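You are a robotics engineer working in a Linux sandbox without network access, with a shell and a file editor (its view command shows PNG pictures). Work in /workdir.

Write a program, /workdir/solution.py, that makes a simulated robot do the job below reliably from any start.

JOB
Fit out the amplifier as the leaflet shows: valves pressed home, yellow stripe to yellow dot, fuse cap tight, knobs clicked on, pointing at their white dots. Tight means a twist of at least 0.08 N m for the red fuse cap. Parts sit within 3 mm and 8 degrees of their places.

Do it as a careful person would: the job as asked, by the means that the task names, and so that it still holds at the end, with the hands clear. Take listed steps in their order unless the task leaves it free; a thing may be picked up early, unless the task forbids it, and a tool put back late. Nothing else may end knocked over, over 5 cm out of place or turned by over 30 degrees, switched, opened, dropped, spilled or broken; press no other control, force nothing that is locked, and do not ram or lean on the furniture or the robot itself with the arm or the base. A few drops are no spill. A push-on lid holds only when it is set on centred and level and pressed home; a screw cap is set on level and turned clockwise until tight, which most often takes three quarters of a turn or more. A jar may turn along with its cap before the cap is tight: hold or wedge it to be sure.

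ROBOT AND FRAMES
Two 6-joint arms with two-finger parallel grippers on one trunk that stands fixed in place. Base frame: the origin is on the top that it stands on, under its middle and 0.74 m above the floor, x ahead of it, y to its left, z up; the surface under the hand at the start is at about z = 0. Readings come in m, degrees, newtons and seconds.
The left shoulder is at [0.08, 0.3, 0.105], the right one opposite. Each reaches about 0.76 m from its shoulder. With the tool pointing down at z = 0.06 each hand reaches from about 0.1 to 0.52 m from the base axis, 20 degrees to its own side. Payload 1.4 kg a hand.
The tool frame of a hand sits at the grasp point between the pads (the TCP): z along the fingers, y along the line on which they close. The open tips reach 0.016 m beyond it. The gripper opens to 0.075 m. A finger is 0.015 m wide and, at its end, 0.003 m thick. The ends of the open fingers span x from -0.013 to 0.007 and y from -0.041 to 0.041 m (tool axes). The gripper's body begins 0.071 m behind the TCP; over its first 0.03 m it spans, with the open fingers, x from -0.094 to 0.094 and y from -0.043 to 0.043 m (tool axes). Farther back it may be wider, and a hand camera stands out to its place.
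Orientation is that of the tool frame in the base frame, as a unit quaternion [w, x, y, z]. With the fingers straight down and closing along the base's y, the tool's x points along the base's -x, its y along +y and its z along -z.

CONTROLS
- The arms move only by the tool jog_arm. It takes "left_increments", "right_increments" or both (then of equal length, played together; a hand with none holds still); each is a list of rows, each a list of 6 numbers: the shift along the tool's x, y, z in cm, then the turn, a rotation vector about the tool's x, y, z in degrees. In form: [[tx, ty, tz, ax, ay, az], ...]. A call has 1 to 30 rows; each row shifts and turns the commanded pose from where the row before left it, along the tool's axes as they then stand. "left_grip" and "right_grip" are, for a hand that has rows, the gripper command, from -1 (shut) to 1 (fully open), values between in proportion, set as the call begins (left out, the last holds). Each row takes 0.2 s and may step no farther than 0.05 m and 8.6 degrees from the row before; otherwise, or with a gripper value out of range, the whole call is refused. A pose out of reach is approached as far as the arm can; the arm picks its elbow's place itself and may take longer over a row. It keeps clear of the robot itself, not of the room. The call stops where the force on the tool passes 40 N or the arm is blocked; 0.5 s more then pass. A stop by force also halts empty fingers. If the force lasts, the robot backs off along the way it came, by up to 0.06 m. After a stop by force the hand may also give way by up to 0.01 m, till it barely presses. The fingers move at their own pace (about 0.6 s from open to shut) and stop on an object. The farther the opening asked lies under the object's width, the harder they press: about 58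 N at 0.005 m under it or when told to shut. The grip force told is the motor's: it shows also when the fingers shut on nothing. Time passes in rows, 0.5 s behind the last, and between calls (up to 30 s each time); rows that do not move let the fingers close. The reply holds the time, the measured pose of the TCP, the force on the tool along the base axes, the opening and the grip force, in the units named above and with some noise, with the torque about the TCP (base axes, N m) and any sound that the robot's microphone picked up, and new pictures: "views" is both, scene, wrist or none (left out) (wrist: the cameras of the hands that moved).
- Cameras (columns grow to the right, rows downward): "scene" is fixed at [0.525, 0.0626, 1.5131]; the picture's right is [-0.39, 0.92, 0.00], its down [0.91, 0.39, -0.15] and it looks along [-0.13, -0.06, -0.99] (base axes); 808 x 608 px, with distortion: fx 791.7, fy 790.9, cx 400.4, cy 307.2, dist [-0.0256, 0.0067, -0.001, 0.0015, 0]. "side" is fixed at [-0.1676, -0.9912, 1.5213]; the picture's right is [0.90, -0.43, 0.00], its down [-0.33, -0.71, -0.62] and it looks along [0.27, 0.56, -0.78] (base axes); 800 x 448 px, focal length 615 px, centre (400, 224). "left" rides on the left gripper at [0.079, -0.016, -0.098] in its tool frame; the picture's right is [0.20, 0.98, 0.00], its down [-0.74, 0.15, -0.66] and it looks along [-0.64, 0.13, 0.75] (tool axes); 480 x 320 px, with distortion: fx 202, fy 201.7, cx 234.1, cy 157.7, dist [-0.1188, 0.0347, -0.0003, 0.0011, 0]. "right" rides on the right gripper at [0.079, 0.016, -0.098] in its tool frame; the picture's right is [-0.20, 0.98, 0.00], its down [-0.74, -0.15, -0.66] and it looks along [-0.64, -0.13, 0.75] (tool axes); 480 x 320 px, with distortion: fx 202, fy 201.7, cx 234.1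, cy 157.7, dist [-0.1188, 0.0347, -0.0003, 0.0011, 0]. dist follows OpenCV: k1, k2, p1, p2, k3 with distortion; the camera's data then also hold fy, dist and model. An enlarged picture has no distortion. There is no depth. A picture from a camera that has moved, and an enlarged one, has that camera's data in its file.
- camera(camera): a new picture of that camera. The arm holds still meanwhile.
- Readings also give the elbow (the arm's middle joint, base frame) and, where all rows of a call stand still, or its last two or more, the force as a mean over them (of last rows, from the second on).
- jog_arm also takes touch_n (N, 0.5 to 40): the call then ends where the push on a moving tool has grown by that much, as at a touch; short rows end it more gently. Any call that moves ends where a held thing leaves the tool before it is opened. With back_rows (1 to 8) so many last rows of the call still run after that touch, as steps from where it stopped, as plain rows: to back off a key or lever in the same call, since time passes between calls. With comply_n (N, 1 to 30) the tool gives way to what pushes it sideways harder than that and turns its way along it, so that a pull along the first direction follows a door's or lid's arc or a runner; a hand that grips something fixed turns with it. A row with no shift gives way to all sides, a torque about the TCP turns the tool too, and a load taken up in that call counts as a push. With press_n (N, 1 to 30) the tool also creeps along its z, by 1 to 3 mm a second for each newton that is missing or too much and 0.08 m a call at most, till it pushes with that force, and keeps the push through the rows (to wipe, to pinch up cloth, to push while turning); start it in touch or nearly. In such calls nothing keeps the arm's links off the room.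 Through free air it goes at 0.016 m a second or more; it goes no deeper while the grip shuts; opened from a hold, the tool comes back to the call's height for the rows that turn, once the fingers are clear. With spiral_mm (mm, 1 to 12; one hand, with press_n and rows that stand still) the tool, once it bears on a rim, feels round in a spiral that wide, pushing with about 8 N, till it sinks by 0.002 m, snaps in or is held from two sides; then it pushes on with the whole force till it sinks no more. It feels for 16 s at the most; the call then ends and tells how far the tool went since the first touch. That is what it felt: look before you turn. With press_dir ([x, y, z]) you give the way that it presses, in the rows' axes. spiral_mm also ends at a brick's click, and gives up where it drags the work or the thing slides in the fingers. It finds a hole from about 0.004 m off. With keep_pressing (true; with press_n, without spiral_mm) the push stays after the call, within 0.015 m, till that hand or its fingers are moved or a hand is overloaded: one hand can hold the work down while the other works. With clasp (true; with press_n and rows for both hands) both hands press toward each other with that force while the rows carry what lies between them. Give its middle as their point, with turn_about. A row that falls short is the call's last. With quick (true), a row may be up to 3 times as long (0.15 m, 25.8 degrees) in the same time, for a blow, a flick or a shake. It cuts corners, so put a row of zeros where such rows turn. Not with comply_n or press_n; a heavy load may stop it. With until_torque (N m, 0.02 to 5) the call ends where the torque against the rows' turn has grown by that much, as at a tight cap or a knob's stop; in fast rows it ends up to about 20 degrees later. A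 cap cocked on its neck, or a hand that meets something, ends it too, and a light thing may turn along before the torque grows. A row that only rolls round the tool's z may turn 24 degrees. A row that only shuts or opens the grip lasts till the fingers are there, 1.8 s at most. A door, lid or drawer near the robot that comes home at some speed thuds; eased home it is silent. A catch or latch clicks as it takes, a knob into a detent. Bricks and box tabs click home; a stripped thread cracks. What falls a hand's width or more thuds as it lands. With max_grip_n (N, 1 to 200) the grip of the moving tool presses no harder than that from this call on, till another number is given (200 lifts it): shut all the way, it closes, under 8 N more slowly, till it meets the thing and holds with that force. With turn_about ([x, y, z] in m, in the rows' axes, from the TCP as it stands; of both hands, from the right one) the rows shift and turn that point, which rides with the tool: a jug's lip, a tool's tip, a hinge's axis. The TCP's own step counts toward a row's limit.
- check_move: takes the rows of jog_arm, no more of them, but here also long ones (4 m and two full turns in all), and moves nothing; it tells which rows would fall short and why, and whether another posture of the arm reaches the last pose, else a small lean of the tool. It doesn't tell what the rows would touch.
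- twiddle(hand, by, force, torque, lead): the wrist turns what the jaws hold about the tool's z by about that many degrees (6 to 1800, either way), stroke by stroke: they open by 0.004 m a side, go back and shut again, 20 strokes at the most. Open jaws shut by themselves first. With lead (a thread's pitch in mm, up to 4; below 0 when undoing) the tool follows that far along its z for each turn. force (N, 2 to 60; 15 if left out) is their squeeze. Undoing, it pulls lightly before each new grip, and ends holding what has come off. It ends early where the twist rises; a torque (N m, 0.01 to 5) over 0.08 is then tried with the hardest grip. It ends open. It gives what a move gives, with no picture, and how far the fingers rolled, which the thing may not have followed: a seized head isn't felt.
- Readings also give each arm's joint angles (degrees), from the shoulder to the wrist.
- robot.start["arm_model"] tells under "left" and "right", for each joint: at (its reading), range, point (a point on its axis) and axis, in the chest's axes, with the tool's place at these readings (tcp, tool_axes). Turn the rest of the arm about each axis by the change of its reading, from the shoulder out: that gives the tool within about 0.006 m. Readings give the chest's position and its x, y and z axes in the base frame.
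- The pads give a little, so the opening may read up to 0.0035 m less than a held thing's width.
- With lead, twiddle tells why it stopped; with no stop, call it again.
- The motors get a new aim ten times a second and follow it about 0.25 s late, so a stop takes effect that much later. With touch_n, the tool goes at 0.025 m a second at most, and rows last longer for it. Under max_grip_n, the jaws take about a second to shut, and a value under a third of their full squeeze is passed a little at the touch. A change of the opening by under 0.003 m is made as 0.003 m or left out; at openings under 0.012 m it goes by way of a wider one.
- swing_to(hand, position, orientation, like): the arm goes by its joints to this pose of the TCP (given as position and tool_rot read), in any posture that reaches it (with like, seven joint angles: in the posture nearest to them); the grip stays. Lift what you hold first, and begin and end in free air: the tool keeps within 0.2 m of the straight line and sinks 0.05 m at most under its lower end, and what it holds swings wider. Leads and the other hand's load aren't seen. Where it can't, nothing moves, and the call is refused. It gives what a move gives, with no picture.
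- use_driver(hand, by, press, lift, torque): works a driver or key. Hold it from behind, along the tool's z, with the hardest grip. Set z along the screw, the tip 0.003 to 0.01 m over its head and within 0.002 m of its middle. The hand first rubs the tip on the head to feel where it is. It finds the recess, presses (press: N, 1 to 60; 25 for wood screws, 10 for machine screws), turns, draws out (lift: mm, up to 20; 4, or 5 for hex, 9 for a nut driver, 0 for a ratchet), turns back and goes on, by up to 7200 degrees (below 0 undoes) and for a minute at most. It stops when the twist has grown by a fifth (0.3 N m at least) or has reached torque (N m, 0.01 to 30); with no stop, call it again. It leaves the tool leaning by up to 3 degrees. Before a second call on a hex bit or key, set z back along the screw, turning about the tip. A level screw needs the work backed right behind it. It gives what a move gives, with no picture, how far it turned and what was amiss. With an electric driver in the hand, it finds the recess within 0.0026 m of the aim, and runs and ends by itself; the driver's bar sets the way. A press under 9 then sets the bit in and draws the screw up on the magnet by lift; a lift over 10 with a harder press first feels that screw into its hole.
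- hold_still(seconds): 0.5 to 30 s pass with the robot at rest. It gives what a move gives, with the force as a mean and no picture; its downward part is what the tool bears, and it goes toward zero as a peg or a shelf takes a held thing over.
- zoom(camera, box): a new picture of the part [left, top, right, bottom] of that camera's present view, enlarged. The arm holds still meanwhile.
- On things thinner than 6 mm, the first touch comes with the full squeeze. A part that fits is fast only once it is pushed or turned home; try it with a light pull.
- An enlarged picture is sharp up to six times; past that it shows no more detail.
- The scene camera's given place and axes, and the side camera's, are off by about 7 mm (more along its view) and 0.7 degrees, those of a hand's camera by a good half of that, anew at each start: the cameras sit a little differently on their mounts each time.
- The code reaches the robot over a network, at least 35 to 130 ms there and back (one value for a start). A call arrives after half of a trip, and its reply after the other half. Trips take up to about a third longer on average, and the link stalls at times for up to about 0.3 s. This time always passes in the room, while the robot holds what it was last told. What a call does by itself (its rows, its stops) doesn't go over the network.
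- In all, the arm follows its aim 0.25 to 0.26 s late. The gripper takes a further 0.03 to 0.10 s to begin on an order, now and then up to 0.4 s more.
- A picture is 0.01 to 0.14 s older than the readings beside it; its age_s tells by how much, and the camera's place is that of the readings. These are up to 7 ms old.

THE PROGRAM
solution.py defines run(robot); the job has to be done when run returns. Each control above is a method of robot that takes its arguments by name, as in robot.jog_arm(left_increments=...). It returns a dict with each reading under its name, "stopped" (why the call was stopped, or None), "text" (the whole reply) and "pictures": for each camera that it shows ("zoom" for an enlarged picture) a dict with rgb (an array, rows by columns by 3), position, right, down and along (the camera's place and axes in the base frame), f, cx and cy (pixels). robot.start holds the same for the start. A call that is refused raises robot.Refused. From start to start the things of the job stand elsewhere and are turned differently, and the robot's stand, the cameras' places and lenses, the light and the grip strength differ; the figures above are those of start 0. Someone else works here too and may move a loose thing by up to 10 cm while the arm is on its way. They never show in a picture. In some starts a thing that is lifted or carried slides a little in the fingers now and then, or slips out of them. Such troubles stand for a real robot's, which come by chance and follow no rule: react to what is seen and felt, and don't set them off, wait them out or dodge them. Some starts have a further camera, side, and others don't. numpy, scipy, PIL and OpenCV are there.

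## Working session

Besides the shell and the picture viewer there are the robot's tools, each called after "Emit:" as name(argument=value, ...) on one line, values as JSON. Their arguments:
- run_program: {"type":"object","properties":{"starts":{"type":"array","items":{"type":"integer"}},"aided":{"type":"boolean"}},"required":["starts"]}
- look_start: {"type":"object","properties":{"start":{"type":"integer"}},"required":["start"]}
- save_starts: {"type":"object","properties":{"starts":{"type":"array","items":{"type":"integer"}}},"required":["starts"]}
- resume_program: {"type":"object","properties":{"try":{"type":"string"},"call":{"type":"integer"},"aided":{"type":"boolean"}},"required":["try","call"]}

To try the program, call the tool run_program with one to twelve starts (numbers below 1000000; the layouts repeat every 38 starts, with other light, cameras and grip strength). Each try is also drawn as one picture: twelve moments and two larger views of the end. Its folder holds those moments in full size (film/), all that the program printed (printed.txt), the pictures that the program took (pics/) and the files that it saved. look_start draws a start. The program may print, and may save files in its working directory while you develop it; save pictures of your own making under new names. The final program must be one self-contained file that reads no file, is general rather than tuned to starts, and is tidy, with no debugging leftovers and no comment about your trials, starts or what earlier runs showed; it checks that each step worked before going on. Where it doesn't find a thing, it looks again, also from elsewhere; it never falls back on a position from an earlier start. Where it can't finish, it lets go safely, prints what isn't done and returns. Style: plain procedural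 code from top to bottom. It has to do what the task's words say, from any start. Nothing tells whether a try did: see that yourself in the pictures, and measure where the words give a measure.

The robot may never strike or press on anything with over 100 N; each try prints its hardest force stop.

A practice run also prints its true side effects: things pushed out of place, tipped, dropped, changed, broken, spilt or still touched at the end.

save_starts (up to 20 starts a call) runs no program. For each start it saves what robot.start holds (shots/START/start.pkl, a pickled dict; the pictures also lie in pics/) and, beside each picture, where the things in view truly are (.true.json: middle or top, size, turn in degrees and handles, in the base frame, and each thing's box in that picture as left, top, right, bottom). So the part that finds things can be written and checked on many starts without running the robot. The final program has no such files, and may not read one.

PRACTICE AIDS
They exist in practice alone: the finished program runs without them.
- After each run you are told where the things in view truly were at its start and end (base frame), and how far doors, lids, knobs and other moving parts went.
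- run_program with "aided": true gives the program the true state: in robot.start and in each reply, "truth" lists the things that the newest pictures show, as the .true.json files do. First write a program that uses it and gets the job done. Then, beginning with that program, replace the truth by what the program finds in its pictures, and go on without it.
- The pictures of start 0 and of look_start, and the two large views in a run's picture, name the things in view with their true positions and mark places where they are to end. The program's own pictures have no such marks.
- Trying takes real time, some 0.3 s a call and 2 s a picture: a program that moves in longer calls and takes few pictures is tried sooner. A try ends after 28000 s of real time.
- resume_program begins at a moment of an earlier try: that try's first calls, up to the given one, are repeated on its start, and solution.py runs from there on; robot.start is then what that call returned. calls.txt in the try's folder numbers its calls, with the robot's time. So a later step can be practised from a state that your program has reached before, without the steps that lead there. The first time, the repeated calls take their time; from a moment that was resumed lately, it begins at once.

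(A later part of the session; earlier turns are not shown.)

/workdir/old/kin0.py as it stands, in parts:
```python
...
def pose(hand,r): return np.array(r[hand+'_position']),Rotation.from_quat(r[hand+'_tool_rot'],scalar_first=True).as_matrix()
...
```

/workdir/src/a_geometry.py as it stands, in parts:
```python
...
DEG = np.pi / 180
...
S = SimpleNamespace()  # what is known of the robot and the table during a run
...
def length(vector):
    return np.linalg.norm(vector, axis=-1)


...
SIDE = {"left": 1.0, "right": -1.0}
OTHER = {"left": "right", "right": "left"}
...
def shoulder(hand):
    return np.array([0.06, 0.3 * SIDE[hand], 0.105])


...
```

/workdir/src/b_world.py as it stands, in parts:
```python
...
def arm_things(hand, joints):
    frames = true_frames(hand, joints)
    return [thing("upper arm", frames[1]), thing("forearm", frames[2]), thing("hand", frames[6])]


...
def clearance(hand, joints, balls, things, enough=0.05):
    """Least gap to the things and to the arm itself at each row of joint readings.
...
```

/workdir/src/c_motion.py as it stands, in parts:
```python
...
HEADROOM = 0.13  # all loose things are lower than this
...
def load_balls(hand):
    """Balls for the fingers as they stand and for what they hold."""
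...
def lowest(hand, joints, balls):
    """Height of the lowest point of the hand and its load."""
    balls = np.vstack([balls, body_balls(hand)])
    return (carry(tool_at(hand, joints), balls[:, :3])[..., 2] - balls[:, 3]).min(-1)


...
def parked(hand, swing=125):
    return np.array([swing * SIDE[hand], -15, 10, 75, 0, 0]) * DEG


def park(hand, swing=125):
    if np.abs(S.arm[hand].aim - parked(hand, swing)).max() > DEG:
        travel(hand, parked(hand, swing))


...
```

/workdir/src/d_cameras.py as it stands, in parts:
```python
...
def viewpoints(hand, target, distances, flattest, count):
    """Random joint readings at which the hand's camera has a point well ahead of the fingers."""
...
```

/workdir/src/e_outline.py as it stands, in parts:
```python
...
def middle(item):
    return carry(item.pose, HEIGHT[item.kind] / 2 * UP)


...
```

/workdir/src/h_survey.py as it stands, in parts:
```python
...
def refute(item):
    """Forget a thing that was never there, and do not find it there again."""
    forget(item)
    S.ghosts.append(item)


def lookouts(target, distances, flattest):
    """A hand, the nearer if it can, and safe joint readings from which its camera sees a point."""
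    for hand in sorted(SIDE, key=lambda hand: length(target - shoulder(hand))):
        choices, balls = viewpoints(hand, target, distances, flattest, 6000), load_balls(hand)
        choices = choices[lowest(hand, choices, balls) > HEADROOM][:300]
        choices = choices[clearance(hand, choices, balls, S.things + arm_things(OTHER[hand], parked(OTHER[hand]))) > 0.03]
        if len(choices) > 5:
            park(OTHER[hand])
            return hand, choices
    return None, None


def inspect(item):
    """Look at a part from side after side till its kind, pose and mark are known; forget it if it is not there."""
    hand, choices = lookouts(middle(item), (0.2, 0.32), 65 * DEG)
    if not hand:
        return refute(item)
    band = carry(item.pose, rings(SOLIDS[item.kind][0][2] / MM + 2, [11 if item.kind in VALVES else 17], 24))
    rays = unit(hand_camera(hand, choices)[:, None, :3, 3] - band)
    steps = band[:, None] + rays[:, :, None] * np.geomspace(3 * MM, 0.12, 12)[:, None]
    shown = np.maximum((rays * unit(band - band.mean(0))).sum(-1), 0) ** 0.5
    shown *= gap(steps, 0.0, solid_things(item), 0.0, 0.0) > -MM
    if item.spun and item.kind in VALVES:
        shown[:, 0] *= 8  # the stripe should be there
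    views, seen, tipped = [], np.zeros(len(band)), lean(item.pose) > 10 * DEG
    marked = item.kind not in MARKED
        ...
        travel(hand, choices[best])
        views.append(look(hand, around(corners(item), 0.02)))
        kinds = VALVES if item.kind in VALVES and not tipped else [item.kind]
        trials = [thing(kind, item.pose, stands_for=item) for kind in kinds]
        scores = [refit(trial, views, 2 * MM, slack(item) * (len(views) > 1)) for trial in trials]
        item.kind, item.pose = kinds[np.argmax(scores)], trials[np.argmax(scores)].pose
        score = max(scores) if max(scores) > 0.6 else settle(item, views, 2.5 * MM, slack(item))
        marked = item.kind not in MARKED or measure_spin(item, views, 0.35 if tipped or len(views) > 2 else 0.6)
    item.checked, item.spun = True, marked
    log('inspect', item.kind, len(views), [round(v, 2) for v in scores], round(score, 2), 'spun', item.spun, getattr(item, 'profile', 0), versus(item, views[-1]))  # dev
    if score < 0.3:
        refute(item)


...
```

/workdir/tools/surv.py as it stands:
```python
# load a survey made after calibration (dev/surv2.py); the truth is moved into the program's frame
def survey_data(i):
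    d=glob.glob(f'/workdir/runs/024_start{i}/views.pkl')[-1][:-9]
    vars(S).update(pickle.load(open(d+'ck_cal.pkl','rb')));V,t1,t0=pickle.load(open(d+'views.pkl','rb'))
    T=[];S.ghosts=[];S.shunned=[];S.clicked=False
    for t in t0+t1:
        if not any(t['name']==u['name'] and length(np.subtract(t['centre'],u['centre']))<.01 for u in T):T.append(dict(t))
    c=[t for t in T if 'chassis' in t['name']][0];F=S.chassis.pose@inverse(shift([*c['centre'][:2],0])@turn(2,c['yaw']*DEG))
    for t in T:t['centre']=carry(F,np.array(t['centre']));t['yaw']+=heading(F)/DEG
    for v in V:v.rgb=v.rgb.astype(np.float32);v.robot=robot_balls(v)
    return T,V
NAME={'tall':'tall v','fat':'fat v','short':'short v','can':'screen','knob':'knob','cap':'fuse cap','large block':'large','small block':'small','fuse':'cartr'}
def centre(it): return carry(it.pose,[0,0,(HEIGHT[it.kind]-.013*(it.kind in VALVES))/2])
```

```bash
cd /workdir && cat dev/harness.py dev/full.py tools/dry.py tools/mock.py tools/lib.py tools/build.sh tools/res.sh tools/lg.sh tools/ov.py; head -c 2500 /tmp/dry/log.txt
```

```text
# ======== development harness (not in the final program)
import pickle, time, traceback, os, glob, re
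np.set_printoptions(precision=1, suppress=True, linewidth=200)
LOG = open('log.txt', 'w')
def log(*a):
    print(re.sub(r'np\.float\d+|np\.', '', ' '.join(['[%d]' % getattr(S, 'calls', 0)] + [('%.2f' % x if isinstance(x, (float, np.floating)) else str(x)) for x in a])), file=LOG, flush=True)
WALL = {}
class Counted:
    def __init__(self, robot):
        self.robot, self.start, self.Refused = robot, robot.start, robot.Refused
    def __getattr__(self, name):
        def call(**k):
            S.calls += 1
            t0 = time.time(); r = getattr(self.robot, name)(**k)
            w = WALL.setdefault(name, [0, 0]); w[0] += 1; w[1] += time.time() - t0
            if r.get('truth'):
                S.truth = r['truth']
                for t in S.truth:
                    if 'chassis' in t['name']: S.true_chassis = t
            if r.get('stopped') or r.get('heard') not in (None, 'snap'): log('  !!', name, r.get('stopped'), r.get('heard'))
            return r
        return call
def checkpoint(name):
    pickle.dump({k: v for k, v in vars(S).items() if k != 'robot'}, open(f'ck_{S.calls}.pkl', 'wb'))
def restore(robot, path):
    vars(S).update(pickle.load(open('/workdir/' + path, 'rb')))
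    S.robot = Counted(robot)
TRUE_NAME = {'tall':'tall v','fat':'fat v','short':'short v','can':'screen','knob':'knob','cap':'fuse cap','large block':'large','small block':'small','fuse':'cartr'}
def snap(it, view):
    w = SimpleNamespace(**vars(view)); w.rgb = view.rgb.astype(np.uint8); w.colours = {}
    os.makedirs('v', exist_ok=True)
    pickle.dump((w, it.kind, it.pose, [(o.kind, o.pose) for o in solid_things(it) if length(o.pose[:3, 3] - it.pose[:3, 3]) > .008 or o.kind != it.kind], getattr(S, 'truth', None)), open('v/%d.pkl' % S.calls, 'wb'))
def versus(it, view=None):
    if view: snap(it, view)
    if not getattr(S, 'truth', None) or not hasattr(S, 'true_chassis'): return ''
    c = S.true_chassis; F = S.chassis.pose @ inverse(shift([*c['centre'][:2], 0]) @ turn(2, c['yaw'] * DEG))
    mine = carry(it.pose, [0, 0, (HEIGHT[it.kind] - .013 * (it.kind in VALVES)) / 2])
    T = [t for t in S.truth if TRUE_NAME[it.kind] in t['name']]
    if not T: return '| no truth'
    t = min(T, key=lambda t: length(carry(F, np.array(t['centre'])) - mine))
    s = '| err %s lean %.0f/%.0f' % ((mine - carry(F, np.array(t['centre']))) * 1000, lean(it.pose) / DEG, t['tilt'])
    if it.kind in MARKED and lean(it.pose) < .2: s += ' spin %.0f' % (wrap(heading(it.pose) - heading(F) - (t['yaw'] + (90 if it.kind == 'knob' else -90)) * DEG) / DEG)
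    return s
def keep(name, o):
    pickle.dump(o, open(name + '.pkl', 'wb'))
def guarded(f):
    t0 = time.process_time()
    try: f()
    except Exception:
        log(traceback.format_exc()); print(traceback.format_exc()[-300:])
    checkpoint('end'); log('END t', S.reply['t'], 'cpu', time.process_time() - t0, {k: (n, round(w)) for k, (n, w) in WALL.items()})
def run(robot):
    S.calls = 0; set_up(Counted(robot)); S.truth = robot.start.get('truth')
    for t in S.truth or []:
        if 'chassis' in t['name']: S.true_chassis = t
    guarded(lambda: (prepare(), work()))
# dry run of work() on the kinematic mock with vision stubbed:  dry.py start
import sys
exec(open('/workdir/tools/lib.py').read());exec(open('/workdir/tools/mock.py').read());exec(open('/workdir/tools/surv.py').read())
i=int(sys.argv[1]);d=glob.glob(f'/workdir/runs/024_start{i}/ck_cal.pkl')[0];vars(S).update(pickle.load(open(d,'rb')))
S.things=pickle.load(open(f'/workdir/data/things{i}.pkl','rb'));S.chassis=S.things[0];S.clicked=False;S.shunned=[];S.ghosts=[];S.calls=0;S.truth=None
for it in S.things:it.home=it.checked=False;it.spun=False
os.makedirs('/tmp/dry',exist_ok=True);os.chdir('/tmp/dry');exec(open('/workdir/dev/harness.py').read());checkpoint=lambda n:0
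for a in S.arm.values():a.aim=a.joints;a.refuge=None
m=Mock(S.reply);S.robot=Counted(m);t0=time.time()
fit_outline=lambda it,*a:(it.pose,.9+.01*(it.kind==getattr(it,'stands_for',it).kind));colour_match=lambda *a:1.
def measure_spin(it,v,n=0):it.profile=1;return True
shut0=shut
def shut(hand,kind,width):
    try:shut0(hand,kind,width)
    except Setback:S.shunned=[]
    m.w[hand]=S.arm[hand].opening=width
guarded(work);print('robot time',round(m.t),'calls',m.n,'cpu',round(time.time()-t0))
# kinematic stand-in for the robot: follows rows exactly, returns a stored picture
class Mock:
    class Refused(Exception): pass
    def __init__(self,start):
        self.start=start;self.T={h:read_pose(start,h) for h in SIDE};self.w={h:.075 for h in SIDE};self.t=0;self.n=0
    def reply(self):
        r={'stopped':None,'t':self.t,'text':''};self.n+=1
        for h,T in self.T.items():
            r.update({h+'_position':T[:3,3].tolist(),h+'_tool_rot':Rotation.from_matrix(T[:3,:3]).as_quat(scalar_first=True).tolist(),h+'_grip_width':self.w[h],h+'_force':[0,0,0],h+'_torque':[0,0,0],h+'_grasp_force':0})
        return r
    def jog_arm(self,**k):
        for h in SIDE:
            rows=k.get(h+'_increments',[]);assert len(rows)<=30
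            for r in rows:
                r=np.array(r);assert length(r[:3])<=5 and length(r[3:])<=8.6,r
                self.T[h]=self.T[h]@from_vector(r*np.repeat([.01,DEG],3));self.t+=.2
            if h+'_grip' in k:self.w[h]=(k[h+'_grip']+1)*.0375
        self.t+=.6;return self.reply()
    def swing_to(self,**k):return self.reply()
    def zoom(self,camera,box):
        assert 0<=box[0]<box[2]<=808 and 0<=box[1]<box[3]<=608,box
        P=S.scene_pose if camera=='scene' else self.T[camera]@S.arm[camera].mount
        return {'pictures':{'zoom':dict(rgb=np.random.randint(0,255,(320,480,3),np.uint8),f=300,cx=240,cy=160,position=P[:3,3],right=P[:3,0],down=P[:3,1],along=P[:3,2])}}
# offline access to the program's modules
import glob,pickle,sys,os,time
for f in sorted(glob.glob('/workdir/src/[a-z]_*.py')): exec(compile(open(f).read(),f,'exec'))
np.set_printoptions(precision=2,suppress=True,linewidth=170)
def fake(start): set_up(SimpleNamespace(start=start))
def drawn(view,items,others=(),size=None,crop=None):
    im=view.rgb.astype(np.uint8);K=2;im=cv2.resize(im,None,fx=K,fy=K,interpolation=cv2.INTER_CUBIC)
    for it in items:
        P=edge_profiles(view,it,2*MM,others)[0]
        for u in (project(view,P) if len(P) else []): cv2.circle(im,tuple(np.rint((u+.5)*K-.5).astype(int)),1,(0,255,0),-1)
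    if crop is not None:
        u=project(view,middle(items[0]));w=int(crop*view.f/length(middle(items[0])-view.pose[:3,3])*K);im=cv2.getRectSubPix(im,(w,w),tuple(map(float,u*K)))
    return im if size is None else cv2.resize(im,size,interpolation=cv2.INTER_AREA)
def sheet(ims,cols,name='view/a.png'):
    ims=list(ims)+[ims[0]*0]*(-len(ims)%cols);cv2.imwrite('/workdir/'+name,np.vstack([np.hstack(ims[k:k+cols]) for k in range(0,len(ims),cols)])[...,::-1])
def log(*a): print(*a)
def versus(it,view=None): return ''
def checkpoint(n): pass
#!/bin/sh
# build.sh [dev script]: concatenate the modules (plus harness and a dev main) into solution.py; without one, drop the "# dev" lines
cd /workdir
if [ -n "$1" ]; then cat src/[a-z]_*.py dev/harness.py dev/$1.py > solution.py; else cat src/[a-z]_*.py | grep -v '# dev$' > solution.py; fi
python3 -m py_compile solution.py && wc -l solution.py
#!/bin/sh
# res.sh <run folder> <call> [code]: build a program that goes on from that checkpoint
cd /workdir
cat > dev/_res.py <<EOT
def run(robot):
    restore(robot, 'runs/$1/ck_$2.pkl'); S.truth = robot.start.get('truth') or S.truth
    guarded(lambda: (${3:-work()}))
EOT
tools/build.sh _res
#!/bin/sh
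# lg.sh <run folder> [from call] [to call]: the log, shortened
awk -v a=${2:-0} -v b=${3:-99999} '/^\[[0-9]+\]/{n=substr($1,2)+0} n>=a&&n<=b' /workdir/runs/$1/log.txt | grep -v '^  File\|^    ' | sed 's/  */ /g; s/\[ /[/g; s/ \]/]/g; s/<run_path>.//; s/[()]//g' | cut -c1-${W:-170}
# ov.py <run folder> calls...: draw the fits that were saved at these calls
exec(open('/workdir/tools/lib.py').read());ims=[]
for c in sys.argv[2:]:
    v,kind,pose,others,_=pickle.load(open(f'runs/{sys.argv[1]}/v/{c}.pkl','rb'));v.rgb=v.rgb.astype(np.float32)
    im=drawn(v,[thing(kind,pose)],[thing(*o) for o in others],(660,440));cv2.putText(im,c+' '+kind,(3,15),0,.5,(255,255,0),2);ims.append(im)
sheet(ims,min(3,len(ims)))
[4] inspect tall 2 [(0.91)] 0.91 spun True 1 
[8] inspect tall 2 [(0.91)] 0.91 spun True 1 
[12] inspect tall 2 [(0.91)] 0.91 spun True 1 
[14] inspect tall 1 [(0.91), (0.9), (0.9)] 0.91 spun True 1 
[20] inspect short 2 [(0.91)] 0.91 spun True 1 
[26] inspect fat 2 [(0.91)] 0.91 spun True 1 
[30] inspect knob 1 [(0.91)] 0.91 spun True 1 
[32] inspect knob 1 [(0.91)] 0.91 spun True 1 
[36] inspect knob 1 [(0.91)] 0.91 spun True 1 
[40] inspect short 1 [(0.9), (0.91), (0.9)] 0.91 spun True 1 
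[42] inspect can 1 [(0.91)] 0.91 spun True 0 
[44] inspect fuse 1 [(0.91)] 0.91 spun True 0 
[46] inspect can 1 [(0.91)] 0.91 spun True 0 
[46] === leg tall left cost 0.1 at [36.  28.   6.3] lean 0 tilt 10 h 38 open 43 t 99
[51] reach tall left 0.91 [0. 0. 0.] 
[58]   shut at 0.00
[61] hold 0.91 0.91 apart 0.0  moved [-0.  0. -0.] [-0. -0. -0.] w 29.0 
[61]   spin 1 0.00
[61] put tall [411.  171.8  66. ] lean 0 tilt 10
[63] hold 0.91 0.91 apart 0.0  moved [-0. -0. -0.] [ 0. -0. -0.] w 29.0 
[63]   spin 1 0.00
[65]   felt [ -3.6   2.  -12.2] [0, 0, 0]
[68]   tap 13 [0. 0.] [-3.6  1.9  0.5] [0, 0, 0]
[69]   sink 5 9 [ -8.7   4.5 -15.7] [0, 0, 0] 
[70]   sink -16 20 [-23.7  11.7 -60.2] [0, 0, 0] 
[71]   relaxed [-23.7  11.7 -60.2] [-3.7 -7.8  0.1]
[75] seated 0.91 [0. 0. 0. 0. 0. 0.] True 
[75] === leg tall left cost 4.5 at [43.9 42.2  1.5] lean 89 tilt 56 h 66 open 43 t 140
[78] reach tall left 0.91 [0. 0. 0.] 
[84]   shut at 0.00
[87] hold 0.91 0.91 apart 0.0  moved [ 0. -0.  0.] [ 0. -0.  0.] w 29.0 
[87]   spin 1 0.00
[87] put tall [357.9 281.2  18. ] lean 0 tilt 56
[89] hold 0.91 0.91 apart 0.0  moved [ 0. -0. -0.] [-0.  0.  0.] w 29.0 
[89]   spin 1 0.00
[90]   block 0.91 [-0.  0. -0.] 
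[92]   tap 14 [0. 0.] [-6.7  6.2 -7.5] [0, 0, 0]
[93]   sink 0 2.50 [-4.1  3.8 -9.2] [0, 0, 0] 
[98] inspect tall 1 [(0.91), (0.9), (0.9)] 0.91 spun True 1 
[98] === leg tall left cost 0.1 at [34.7 29.1  6.3] lean 0 tilt 10 h 38 open 43 t 172
[101] reach tall left 0.91 [0. 0. 0.] 
[108]   shut at 0.00
[111] hold 0.91 0.91 apart 0.0  moved [ 0. -0.  0.] [-0. -0. -0.] w 29.0 
[111]   spin 1 0.00
[111] put tall [411.5 113.8  66. ] lean 0 tilt 10
[113] hold 0.91 0.91 apart 0.0  moved [-0.  0. -0.] [-0. -0. -0.] w 29.0 
[113]   spin 1 0.00
[115]   felt [ -3.6   1.5 -13.1] [0, 0, 0]
[118]   tap 13 [0. 0.] [-3.6  1.5 -0.4] [0, 0, 0]
[119]   sink 5 9 [ -8.8   3.7 -17.8] [0, 0, 0] 
[120]   sink -18 20 [-24.4  11.  -66.8] [0, 0, 0] 
[121]   relaxed [-24.4  11.  -66.8] [-3.9 -8.1 -0. ]
[125] se
```

```bash
cd /workdir && grep -v '  tap\|  sink\|  spin\|  felt\|relaxed\|hold\|shut at\|reach' /tmp/dry/log.txt | cut -c1-150 | sed -n 14,100p
```

```text
[46] === leg tall left cost 0.1 at [36.  28.   6.3] lean 0 tilt 10 h 38 open 43 t 99
[61] put tall [411.  171.8  66. ] lean 0 tilt 10
[75] seated 0.91 [0. 0. 0. 0. 0. 0.] True 
[75] === leg tall left cost 4.5 at [43.9 42.2  1.5] lean 89 tilt 56 h 66 open 43 t 140
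[87] put tall [357.9 281.2  18. ] lean 0 tilt 56
[90]   block 0.91 [-0.  0. -0.] 
[98] inspect tall 1 [(0.91), (0.9), (0.9)] 0.91 spun True 1 
[98] === leg tall left cost 0.1 at [34.7 29.1  6.3] lean 0 tilt 10 h 38 open 43 t 172
[111] put tall [411.5 113.8  66. ] lean 0 tilt 10
[125] seated 0.91 [ 0. -0.  0.  0.  0.  0.] True 
[125] === leg tall left cost 5.5 at [27.6 45.7  1.6] lean 93 tilt 67 h 54 open 43 t 206
[137] put tall [287.9 280.7  18. ] lean 0 tilt 67
[140]   block 0.91 [-0.  0. -0.] 
[148] inspect tall 1 [(0.91), (0.9), (0.9)] 0.91 spun True 1 
[148] === leg tall left cost 0.3 at [27.1 28.7  6.3] lean 0 tilt 10 h 38 open 43 t 241
[161] put tall [412.1  55.8  66. ] lean 0 tilt 10
[176] seated 0.91 [0. 0. 0. 0. 0. 0.] True 
[176] === leg tall left cost 8.4 at [51.  29.4  1.4] lean 95 tilt 90 h 11 open 46 t 278
[188] put tall [137.3 -39.4  17.1] lean 92 tilt 90
[200] inspect tall 2 [(0.91)] 0.91 spun True 1 
[200] === leg tall left cost 4.4 at [15.9  0.2  1.5] lean 92 tilt 45 h 38 open 43 t 316
[212] put tall [427.9 281.7  18. ] lean 0 tilt 45
[216]   block 0.91 [-0.  0. -0.] 
[224] inspect tall 1 [(0.91), (0.9), (0.9)] 0.91 spun True 1 
[224] === leg tall left cost 0.4 at [42.3 29.3  6.3] lean 0 tilt 20 h 38 open 43 t 352
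[237] put tall [412.6  -2.2  66. ] lean 0 tilt 20
[251] seated 0.91 [-0.  0.  0.  0.  0.  0.] True 
[251] === leg fat left cost 8.1 at [61.2 22.8  2.3] lean 97 tilt 67 h 60 open 51 t 389
[263] put fat [427.4 347.7  18. ] lean 0 tilt 67
[267]   block 0.91 [-0.  0. -0.] 
[275] inspect fat 1 [(0.9), (0.9), (0.91)] 0.91 spun True 1 
[275] === leg fat left cost 1.1 at [41.5 35.2  6.9] lean 0 tilt 32 h 56 open 58 t 425
[288] put fat [413.2 -70.2  66. ] lean 0 tilt 32
[302] seated 0.91 [-0.  0.  0.  0.  0.  0.] True 
[302] === leg short left cost 2.9 at [ 34.2 -20.5   4.7] lean 0 tilt 45 h 38 open 42 t 463
[315] put short [347.  171.2  66. ] lean 0 tilt 45
[329] seated 0.91 [0. 0. 0. 0. 0. 0.] True 
[329] === leg short left cost 4.4 at [16.7 20.2  1.7] lean 94 tilt 56 h 38 open 42 t 499
[342] put short [357.9 281.2  18. ] lean 0 tilt 56
[345]   block 0.91 [-0.  0. -0.] 
[353] inspect short 1 [(0.9), (0.91), (0.9)] 0.91 spun True 1 
[353] === leg short left cost 0.0 at [34.  28.8  4.7] lean 0 tilt 0 h 38 open 42 t 534
[365] put short [347.6 107.2  66. ] lean 0 tilt 0
[379] seated 0.91 [ 0. -0.  0.  0.  0.  0.] True 
[379] === leg can right cost 2.2 at [ 34.  -35.8   4. ] lean 0 tilt 45 h 52 open 53 t 567
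[393] put can [347.  171.2  52. ] lean 0 tilt 45
[406] seated 0.91 [0. 0. 0. 0. 0. 0.] False 
[406] === leg can right cost 1.1 at [ 41.1 -23.5   4. ] lean 0 tilt 32 h 52 open 53 t 614
[418] put can [347.6 107.2  52. ] lean 0 tilt 32
[431] seated 0.91 [0. 0. 0. 0. 0. 0.] False 
[431] === leg fuse right cost 2.2 at [ 33.6 -26.5   2. ] lean 0 tilt 20 h 32 open 20 t 648
[443] put fuse [348.1  51.2  56. ] lean 0 tilt 20
[452] seated 0.91 [0. 0. 0. 0. 0. 0.] False 
[455] scan scene ca91 missing []
[457] inspect cap 1 [(0.91)] 0.91 spun True 0 
[457] NO ROUTE cap
[457] NO ROUTE knob
[457] NO ROUTE knob
[457] NO ROUTE knob
[458] END t 688.60 cpu 37.31 {'jog_arm': (367, 0), 'zoom': (91, 0)}
```

```bash
cd /workdir && export OMP_NUM_THREADS=1 OPENBLAS_NUM_THREADS=1 && cat > /tmp/q.py <<'E'
exec(open('/workdir/tools/lib.py').read())
vars(S).update(pickle.load(open('runs/024_start38/ck_cal.pkl','rb')))
S.things=pickle.load(open('data/things38.pkl','rb'))
for it in S.things: print(it.kind, it.pose[:3,3])
cap=[i for i in S.things if i.kind=='cap'][0]
for a in S.arm.values():a.aim=a.joints
for hand in SIDE:
    ch=viewpoints(hand,middle(cap),(.2,.32),65*DEG,6000);b=load_balls(hand);print(len(ch),(lowest(hand,ch,b)>HEADROOM).sum())
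E
python3 /tmp/q.py
```

```text
chassis [0.41 0.05 0.  ]
leaflet [ 0.54 -0.26  0.  ]
large block [ 0.36  0.31 -0.  ]
small block [ 0.34 -0.23 -0.  ]
can [ 0.34 -0.36  0.  ]
can [ 0.41 -0.23  0.  ]
cap [ 0.24 -0.3  -0.  ]
tall [0.48 0.43 0.01]
short [0.16 0.23 0.02]
fuse [ 0.34 -0.26  0.  ]
fat [0.6  0.18 0.03]
tall [0.29 0.41 0.02]
knob [ 0.2  -0.18 -0.  ]
tall [0.52 0.34 0.02]
knob [ 0.21 -0.13 -0.  ]
knob [ 0.25 -0.02 -0.  ]
short [ 0.34 -0.2   0.02]
tall [0.36 0.28 0.02]
clutter [ 0.  -0.8  0. ]
319 33
671 17
```

```bash
cd /workdir && export OMP_NUM_THREADS=1 OPENBLAS_NUM_THREADS=1 && python3 - <<'E'
import re
p='src/h_survey.py';s=open(p).read()
old=s[s.index('def lookouts('):s.index('def inspect(')]
new='''def lookouts(target, distances, flattest):
    """A hand, the nearer if it can, and safe joint readings from which its camera sees a point."""
    for count, farther, enough in ((6000, 0.0, 20), (30000, 0.08, 20), (30000, 0.16, 1)):
        for hand in sorted(SIDE, key=lambda hand: length(target - shoulder(hand))):
            balls, things = load_balls(hand), S.things + arm_things(OTHER[hand], parked(OTHER[hand]))
            choices = viewpoints(hand, target, (distances[0], distances[1] + farther), flattest, count)
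            choices = choices[lowest(hand, choices, balls) > HEADROOM][:300]
            choices = choices[clearance(hand, choices, balls, things) > 0.03]
            if len(choices) >= enough:
                park(OTHER[hand])
                return hand, choices
    return None, None


'''
s=s.replace(old,new)
s=s.replace('''    if not hand:
        return refute(item)
''','''    item.checked = True
    if not hand:
        return
''').replace("    item.checked, item.spun = True, marked\n","    item.spun = marked\n")
open(p,'w').write(s)
E
python3 tools/dry.py 38; grep -c . /tmp/dry/log.txt; grep 'NO ROUTE\|SETBACK\|END\|stroke\|Error' /tmp/dry/log.txt; tools/build.sh full
```

```text
robot time 1192 calls 649 cpu 40
330
[493] stroke left 70 tilt 0.00
[756] END t 1192.20 cpu 40.21 {'jog_arm': (649, 0), 'zoom': (107, 0)}
2099 solution.py
```

Emit:
run_program(starts=[38,39], aided=true)

```text
start 38: the program ran to its end; ended at 3089 s after 2044 calls; force stops 0; side effects: va lid is still touched; picture: runs/028_start38/film.png
truly, at the start (base frame, m): amplifier chassis middle [0.406, 0.035, 0.052], turned -90.0 degrees; screening can middle [0.338, -0.37, 0.04], turned -59.0 degrees; screening can middle [0.409, -0.247, 0.04], turned -169.0 degrees; cartridge fuse middle [0.335, -0.277, 0.02], turned -96.0 degrees; tall valve middle [0.28, 0.439, 0.015], turned -173.0 degrees; tall valve middle [0.36, 0.269, 0.057], turned -90.0 degrees; tall valve middle [0.513, 0.287, 0.015], turned -21.0 degrees; tall valve middle [0.449, 0.411, 0.015], turned -91.0 degrees; fat valve middle [0.612, 0.208, 0.023], turned 152.0 degrees; short valve middle [0.165, 0.198, 0.016], turned -12.0 degrees; short valve middle [0.341, -0.217, 0.041], turned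 -96.0 degrees; red fuse cap middle [0.238, -0.312, 0.013], turned -86.0 degrees; cream knob middle [0.251, -0.034, 0.009], turned -177.0 degrees; cream knob middle [0.206, -0.143, 0.009], turned -41.0 degrees; cream knob middle [0.202, -0.194, 0.009], turned 161.0 degrees; large valve block middle [0.36, 0.302, 0.009], turned -90.0 degrees
truly, at the end (base frame, m): amplifier chassis middle [0.406, 0.035, 0.052], turned -90.0 degrees; screening can middle [0.348, 0.094, 0.092], turned -30.0 degrees; screening can middle [0.348, 0.16, 0.092], turned -132.0 degrees; tall valve middle [0.412, 0.043, 0.105], turned -97.0 degrees; tall valve middle [0.413, 0.159, 0.105], turned -91.0 degrees; tall valve middle [0.414, -0.015, 0.105], turned -90.0 degrees; tall valve middle [0.413, 0.101, 0.105], turned -88.0 degrees; fat valve middle [0.414, -0.083, 0.111], turned -90.0 degrees; short valve middle [0.348, 0.095, 0.089], turned -94.0 degrees; short valve middle [0.348, 0.159, 0.089], turned -93.0 degrees; red fuse cap middle [0.388, 0.423, 0.378], turned 97.0 degrees; cream knob middle [0.349, -0.091, 0.065], turned -94.0 degrees; cream knob middle [0.35, -0.091, 0.083], turned -109.0 degrees; cream knob middle [0.18, -0.022, 0.012], turned 10.0 degrees; white f key middle [0.39, 0.516, 0.011], turned -90.0 degrees; large valve block middle [0.359, 0.302, 0.009], turned -90.0 degrees
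not done: fuse cap
not done: knob
not done: knob

start 39: the program ran to its end; ended at 2394 s after 1465 calls; force stops 0; side effects: none; picture: runs/028_start39/film.png
truly, at the start (base frame, m): amplifier chassis middle [0.323, 0.189, 0.052], turned -88.0 degrees; screening can middle [0.086, 0.132, 0.04], turned 103.0 degrees; screening can middle [0.174, -0.167, 0.04], turned -112.0 degrees; cartridge fuse middle [0.409, -0.103, 0.02], turned -90.0 degrees; tall valve middle [0.193, 0.558, 0.015], turned -120.0 degrees; tall valve middle [0.31, 0.419, 0.057], turned -90.0 degrees; tall valve middle [0.274, 0.562, 0.015], turned 15.0 degrees; tall valve middle [0.346, 0.599, 0.015], turned -121.0 degrees; fat valve middle [0.38, 0.419, 0.062], turned -90.0 degrees; short valve middle [0.08, 0.468, 0.016], turned -49.0 degrees; short valve middle [0.354, -0.055, 0.018], turned 177.0 degrees; red fuse cap middle [0.272, -0.112, 0.013], turned 165.0 degrees; cream knob middle [0.251, -0.02, 0.009], turned 161.0 degrees; cream knob middle [0.074, 0.064, 0.009], turned 150.0 degrees; cream knob middle [0.131, -0.113, 0.009], turned -83.0 degrees; large valve block middle [0.31, 0.452, 0.009], turned -90.0 degrees
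truly, at the end (base frame, m): amplifier chassis middle [0.323, 0.189, 0.052], turned -88.0 degrees; screening can middle [0.32, -0.187, 0.04], turned -40.0 degrees; screening can middle [0.174, -0.167, 0.04], turned -112.0 degrees; tall valve middle [0.329, 0.256, 0.105], turned -89.0 degrees; tall valve middle [0.327, 0.314, 0.105], turned -88.0 degrees; tall valve middle [0.332, 0.14, 0.105], turned -92.0 degrees; tall valve middle [0.33, 0.198, 0.105], turned -89.0 degrees; fat valve middle [0.335, 0.072, 0.111], turned -92.0 degrees; short valve middle [0.246, 0.421, 0.041], turned 148.0 degrees; short valve middle [0.354, -0.055, 0.018], turned 177.0 degrees; red fuse cap middle [0.272, -0.112, 0.013], turned 165.0 degrees; cream knob middle [0.251, -0.02, 0.009], turned 161.0 degrees; cream knob middle [0.074, 0.064, 0.009], turned 150.0 degrees; cream knob middle [0.131, -0.113, 0.009], turned -83.0 degrees
not done: short valve
not done: short valve
not done: screening can
not done: screening can
not done: fuse
not done: fuse cap
not done: knob
not done: knob
not done: knob
```

```bash
cd /workdir && tools/lg.sh 028_start38 | grep -v '  tap\|  sink\|  spin\|  felt\|relaxed\|\] hold\|shut at\|reach\|inspect\|  block\|\] put' | cut -c1-200 | head -120
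```

```text
[96] scan scene ca74 ca74 ca74 ta71 fu70 sh69 ta68 ta63 fa63 kn61 kn61 kn52 sh74 ta68 missing []
[143] === leg tall left cost 0.1 at [35.9 28.1 6.3] lean 0 tilt 10 h 38 open 43 t 239
[172] felt [-0.8 -0.2 -0.5] [-0.9, -0.1, 3.8]
[177] tap 13 [0. 0.] [0.7 -0.5 6.9] [0.9, 0.5, 3.6]
[178] sink 5 9 [-0.2 0. 4.8] [0.4, 0.0, 9.6] 
[179] sink 5 20 [-0.6 -0.7 1.5] [-0.5, 0.6, 18.7] 
[181] sink 4 25 [-1.1 -0.2 -2.6] [0.0, 0.4, 21.4] snap
[186] seated 0.66 [-0.7 -0.4 -0.5 0. -0. 0.] False | err [-0.3 0.4 -0.5] lean 0/1 spin 1
[186] === leg tall left cost 4.7 at [43.9 42.2 1.5] lean 92 tilt 56 h 55 open 43 t 295
[202] block 0.56 [-0.8 -0.2 -0.] | err [-0.8 -0.4 -0.] lean 0/0
[207] tap 14 [0. 0.] [-2.7 -2.3 2.6] [0.2, 0.0, 2.5]
[208] sink 0 2.50 [1.1 0.1 2.1] [-0.1, 0.0, 3.7] 
[219] === leg tall left cost 3.1 at [28.2 34.5 6.3] lean 0 tilt 10 h 38 open 43 t 349
[236] block 0.33 [0.5 -0.6 -0.] | err [-0.5 -1.3 -0.] lean 0/0
[239] tap 14 [0. 0.] [-4.4 1.2 1.] [-1.0, -0.8, -0.7]
[240] sink 0 2.50 [0. 1. -0.1] [0.5, 0.3, 3.5] 
[249] === leg tall left cost 0.3 at [28.2 34.9 6.3] lean 0 tilt 10 h 38 open 43 t 386
[271] felt [-0.9 0.2 -0.7] [1.4, 0.1, 6.4]
[275] tap 13 [0. 0.] [0.8 -0.2 7.] [0.4, -0.2, 2.7]
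[276] sink 5 9 [-0. 0.4 4.4] [-0.4, 0.0, 8.1] 
[277] sink 4 20 [-0.1 0.3 1.1] [-0.4, -0.9, 17.8] 
[279] sink 4 25 [-0.7 0.3 -2.7] [-0.6, -0.1, 21.5] snap
[284] seated 0.60 [-0.6 0.5 1.2 0. -0. 0.] False | err [-0.4 -0.5 1.2] lean 0/2 spin -2
[284] === leg tall left cost 6.2 at [27.5 45.8 1.5] lean 92 tilt 67 h 54 open 43 t 434
[299] block 0.36 [-0. 0.3 -0.] | err [-0.8 -0.1 -0.] lean 0/0
[303] tap 14 [0. 0.] [-3. 4.2 0.1] [0.4, -0.3, -0.3]
[304] sink 0 2.50 [0.3 0.1 -1.] [0.1, -0.5, 1.7] 
[313] === leg tall left cost 0.4 at [35.2 28.7 6.3] lean 0 tilt 20 h 38 open 43 t 479
[342] felt [-1.5 0.5 -1.5] [-0.9, 2.2, 3.3]
[346] tap 13 [0. 0.] [-1.3 0.3 12.7] [-0.1, 0.8, 3.8]
[347] tap 13 [0.5 0.] [-0.3 -1. 7.5] [0.1, -1.1, 4.3]
[348] sink 5 9 [-2.3 -1.9 4.] [0.3, -0.3, 7.9] 
[349] sink 4 20 [-3.5 -0.1 -3.4] [0.0, -0.2, 17.7] snap
[354] seated 0.62 [0.6 0.5 2.5 -0. -0. 0.] False | err [-1.6 -0.5 2.5] lean 0/1 spin 7
[354] === leg tall left cost 8.4 at [50.9 29.2 1.4] lean 93 tilt 90 h 11 open 46 t 536
[376] sink 0 2.50 [0.2 2.2 0.2] [-1.0, 0.3, 1.0] 
[385] === leg tall left cost 4.1 at [16.1 0.2 1.8] lean 91 tilt 45 h 38 open 43 t 594
[405] block 0.58 [-0.3 0.6 -0.] | err [-1. -0.1 -0.] lean 0/0
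[408] tap 14 [0. 0.] [-2.7 -3.4 3.2] [0.1, -1.4, 1.8]
[409] sink 0 2.50 [0.7 0.5 2.5] [0.1, 1.0, 2.7] 
[414] === leg tall left cost 0.4 at [28.4 27.7 6.3] lean 0 tilt 20 h 52 open 43 t 642
[436] felt [-1.2 0.9 -0.6] [0.4, -0.6, 5.0]
[445] tap 13 [0. 0.] [0.5 -0.6 10.4] [0.2, -0.9, 3.2]
[446] tap 13 [-0.5 0.5] [-1.2 0.5 12.5] [0.9, -0.4, 4.1]
[447] tap 13 [1. 1.] [0.5 -0.4 9.5] [-0.2, 0.8, 1.3]
[448] sink 5 9 [-0.6 -0.2 4.1] [-0.2, 0.7, 6.7] 
[449] sink 4 20 [-1.3 0.6 0.5] [-0.1, 0.1, 16.4] 
[451] sink 4 25 [-2.6 1.3 -4.3] [-1.4, 0.4, 20.1] snap
[456] seated 0.67 [-1.3 -0.7 0.6 0. 0. 0.] False | err [0.3 0.7 0.6] lean 0/1 spin 0
[456] === leg fat left cost 9.3 at [61.1 22.7 2.] lean 98 tilt 67 h 60 open 51 t 702
[477] block 0.58 [0.2 -0.4 -0.] | err [-0.4 0.3 -0.] lean 0/0
[479] tap 14 [0. 0.] [-3.6 -0.4 2.4] [-0.3, 0.2, 3.5]
[480] sink 0 2.50 [0.4 0.6 2.6] [0.0, -0.9, 2.5] 
[491] === leg fat left cost 4.9 at [28.3 34.5 6.9] lean 0 tilt 10 h 56 open 58 t 759
[508] block 0.28 [-0.3 -0.4 -0.] | err [-0.4 -0.1 -0.] lean 0/0
[511] tap 14 [0. 0.] [-6. -1.2 2.8] [-1.0, 0.3, 0.0]
[512] sink 0 2.50 [-0.1 -0.8 0.3] [0.4, 0.6, 1.8] 
[519] === leg fat left cost 1.1 at [35.2 28. 6.9] lean 0 tilt 32 h 56 open 58 t 797
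[543] felt [-1. 1.6 -0.7] [0.6, 0.0, 4.1]
[547] tap 13 [0. 0.] [-0.4 0.3 12.] [0.6, 0.2, 3.3]
[548] tap 13 [0.5 -0.5] [1.2 -0.5 6.9] [0.9, -1.5, 5.0]
[549] sink 5 9 [-0.6 0.1 4.] [-0.5, 0.6, 7.8] 
[550] sink 4 20 [-2.9 2.1 -1.2] [0.0, -0.6, 18.0] 
[552] sink 4 25 [-3.9 4.2 -7.2] [-1.9, 1.9, 21.7] snap
[557] seated 0.56 [-0.3 -0.9 1.9 -0. -0. 0.] False | err [-1.7 0.9 1.4] lean 0/2 spin 0
[557] === leg short right cost 1.1 at [34.2 -20.4 4.7] lean 0 tilt 32 h 38 open 42 t 858
[587] felt [-0.3 -1.6 -2.2] [0.3, 0.0, 5.5]
[591] tap 13 [0. 0.] [0.1 -1.7 12.5] [0.1, -0.3, 6.1]
[592] tap 13 [0. 0.5] [0.7 -2.2 12.2] [-0.7, -2.0, 5.2]
[593] tap 13 [0. 0.5] [1.6 -1.4 12.6] [-0.3, -0.6, 5.0]
[594] tap 13 [0. 0.5] [-0.8 0.8 8.1] [1.8, 1.6, 3.9]
[595] sink 5 9 [1.2 -1.7 4.3] [-0.2, 0.3, 9.5] 
[596] sink 4 20 [-0.9 -4.8 -0.7] [0.0, -0.1, 19.5] 
[599] !! jog_arm stopped in row 4 right hand: the arm was blocked; the commanded pose is now the measured one None
[600] stop the right arm stopped: stopped in row 4 right hand: the arm was blocked; the commanded pose is now True
[605] seated 0.74 [1.4 -0.5 0.4 -0. -0. -0.] False | err [-1.4 0.5 -0.1] lean 0/1 spin -1
[605] === leg short left cost 5.1 at [16.6 20.4 1.3] lean 93 tilt 56 h 41 open 42 t 941
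[628] block 0.42 [-0.7 0.9 -0.] | err [-0.3 0.9 -0.] lean 0/0
[631] tap 14 [0. 0.] [-4.7 2.1 1.1] [1.9, 1.4, -0.5]
[632] sink 0 2.50 [-0.1 1.1 -0.5] [0.0, -0.4, 2.2] 
[643] === leg short left cost 0.0 at [28. 35.2 4.7] lean 0 tilt 0 h 38 open 42 t 1005
[667] felt [-0.9 -0. -0.7] [0.2, -1.1, 4.1]
[671] tap 13 [0. 0.] [-1.9 -0.6 12.4] [-0.3, -0.2, 6.9]
[672] tap 13 [0.5 0.] [0.7 -0. 8.3] [-0.3, -1.7, 2.9]
[673] sink 5 9 [-1.1 -0.2 4.4] [-0.4, -0.3, 7.7] 
[674] sink 4 20 [-2.6 0.3 1.3] [-0.9, 0.3, 18.0] 
[676] sink 4 25 [-3.3 0.5 -3.4] [-0.8, -0.8, 22.0] snap
[681] seated 0.57 [0.2 0.1 1.1 -0. 0. -0.] False | err [-0.2 -0.1 0.6] lean 0/1 spin -0
[681] === leg can right cost 2.2 at [41.2 -23.4 4.] lean 0 tilt 45 h 52 open 53 t 1060
[705] tap 72 [0. 0.] [-5.7 -7.1 50.6] [0.4, 0.9, 0.4]
[713] tap 35 [0. 0.] [-0.9 -1.8 21.6] [2.2, 1.9, 0.7]
[721] tap 14 [0. 0.] [0.3 0.3 9.] [1.1, 1.6, 2.1]
[722] sink 0 3 [1. 1.8 3.3] [2.2, 2.5, 1.3] 
[726] seated 0.73 [-0.2 1.6 -0.1 -0. -0. 0.] False | err [-1.3 -0.1 -0.6] lean 0/0
[726] === leg can right cost 1.1 at [34.1 -35.8 4.] lean 0 tilt 32 h 52 open 53 t 1121
[746] tap 72 [0. 0.] [-3.1 -4.5 51.7] [-0.4, 0.0, -0.8]
[750] tap 35 [0. 0.] [-2.8 -2.1 26.3] [1.0, 2.0, 0.9]
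[758] tap 14 [0. 0.] [1.6 0.8 8.9] [2.5, 3.2, 2.0]
[759] sink 0 3 [1.3 1.1 2.7] [1.5, 2.3, 1.9] 
[763] seated 0.70 [-0.4 1.2 0.1 -0. -0. 0.] False | err [-1. -0.4 -0.4] lean 0/0
[763] === leg fuse right cost 2.2 at [33.6 -26.5 2.] lean 0 tilt 20 h 32 open 20 t 1166
[783] tap 18 [0. 0.] [-2.4 -3.4 15.8] [-0.3, -0.1, 5.4]
[784] tap 18 [0. 0.] [-1. -2.2 15.5] [-1.3, -1.4, 3.1]
[785] tap 18 [0. 0.] [-2.3 -0.4 15.6] [-0.8, -1.3, 3.0]
[786] tap 18 [0.5 0.] [-0.3 -0.5 15.7] [0.9, 0.9, 3.2]
[787] tap 18 [0.5 1.] [0.6 0.2 7.] [-0.6, -0.7, 0.0]
[788] sink 0 3 [0.2 -0.1 -2.5] [1.1, 0.4, 2.1] 
[792] seated 0.68 [0. 0.5 -0.2 -0. 0. 0.] False | err [0. 0.5 -0.2] lean 0/0
[792] === leg cap right cost 0.4 at [23.9 -30.1 1.3] lean 0 tilt 20 h 21 open 40 t 1212
[812] tap 17 [0. 0.] [-2.9 -3.7 6.3] [0.3, 0.2, 0.4]
[818] tap 7 [0. 0.] [0.6 -0.6 4.7] [-0.1, 0.1, 4.8]
[819] tap 7 [-0.5 0.5] [0.5 -0.4 4.9] [0.6, 0.8, 4.5]
[820] tap 7 [-1. 1.] [-0.4 0.3 4.5] [0.3, 0.5, 5.0]
[821] tap 7 [0.5 2.] [-0.9 0.5 4.5] [0.3, 0.0, 5.1]
[822] tap 7 [1.5 1.5] [0.2 -0.1 4.8] [-0.6, 0.0, 3.7]
[823] tap 7 [1. 2.] [-0.1 0.1 4.8] [0.5, 0.5, 3.7]
[824] tap 7 [1. 2.] [0.8 -0.2 4.7] [0.2, 0.3, 3.4]
[825] tap 7 [-1.5 -2.] [0.2 -0.1 4.5] [0.0, 0.4, 4.6]
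[826] tap 7 [-1.5 -2.] [0.5 -0.3 4.7] [0.0, 0.5, 3.3]
[827] tap 7 [-1.5 -2.] [0.5 -0.5 4.6] [1.0, 0.5, 5.9]
```

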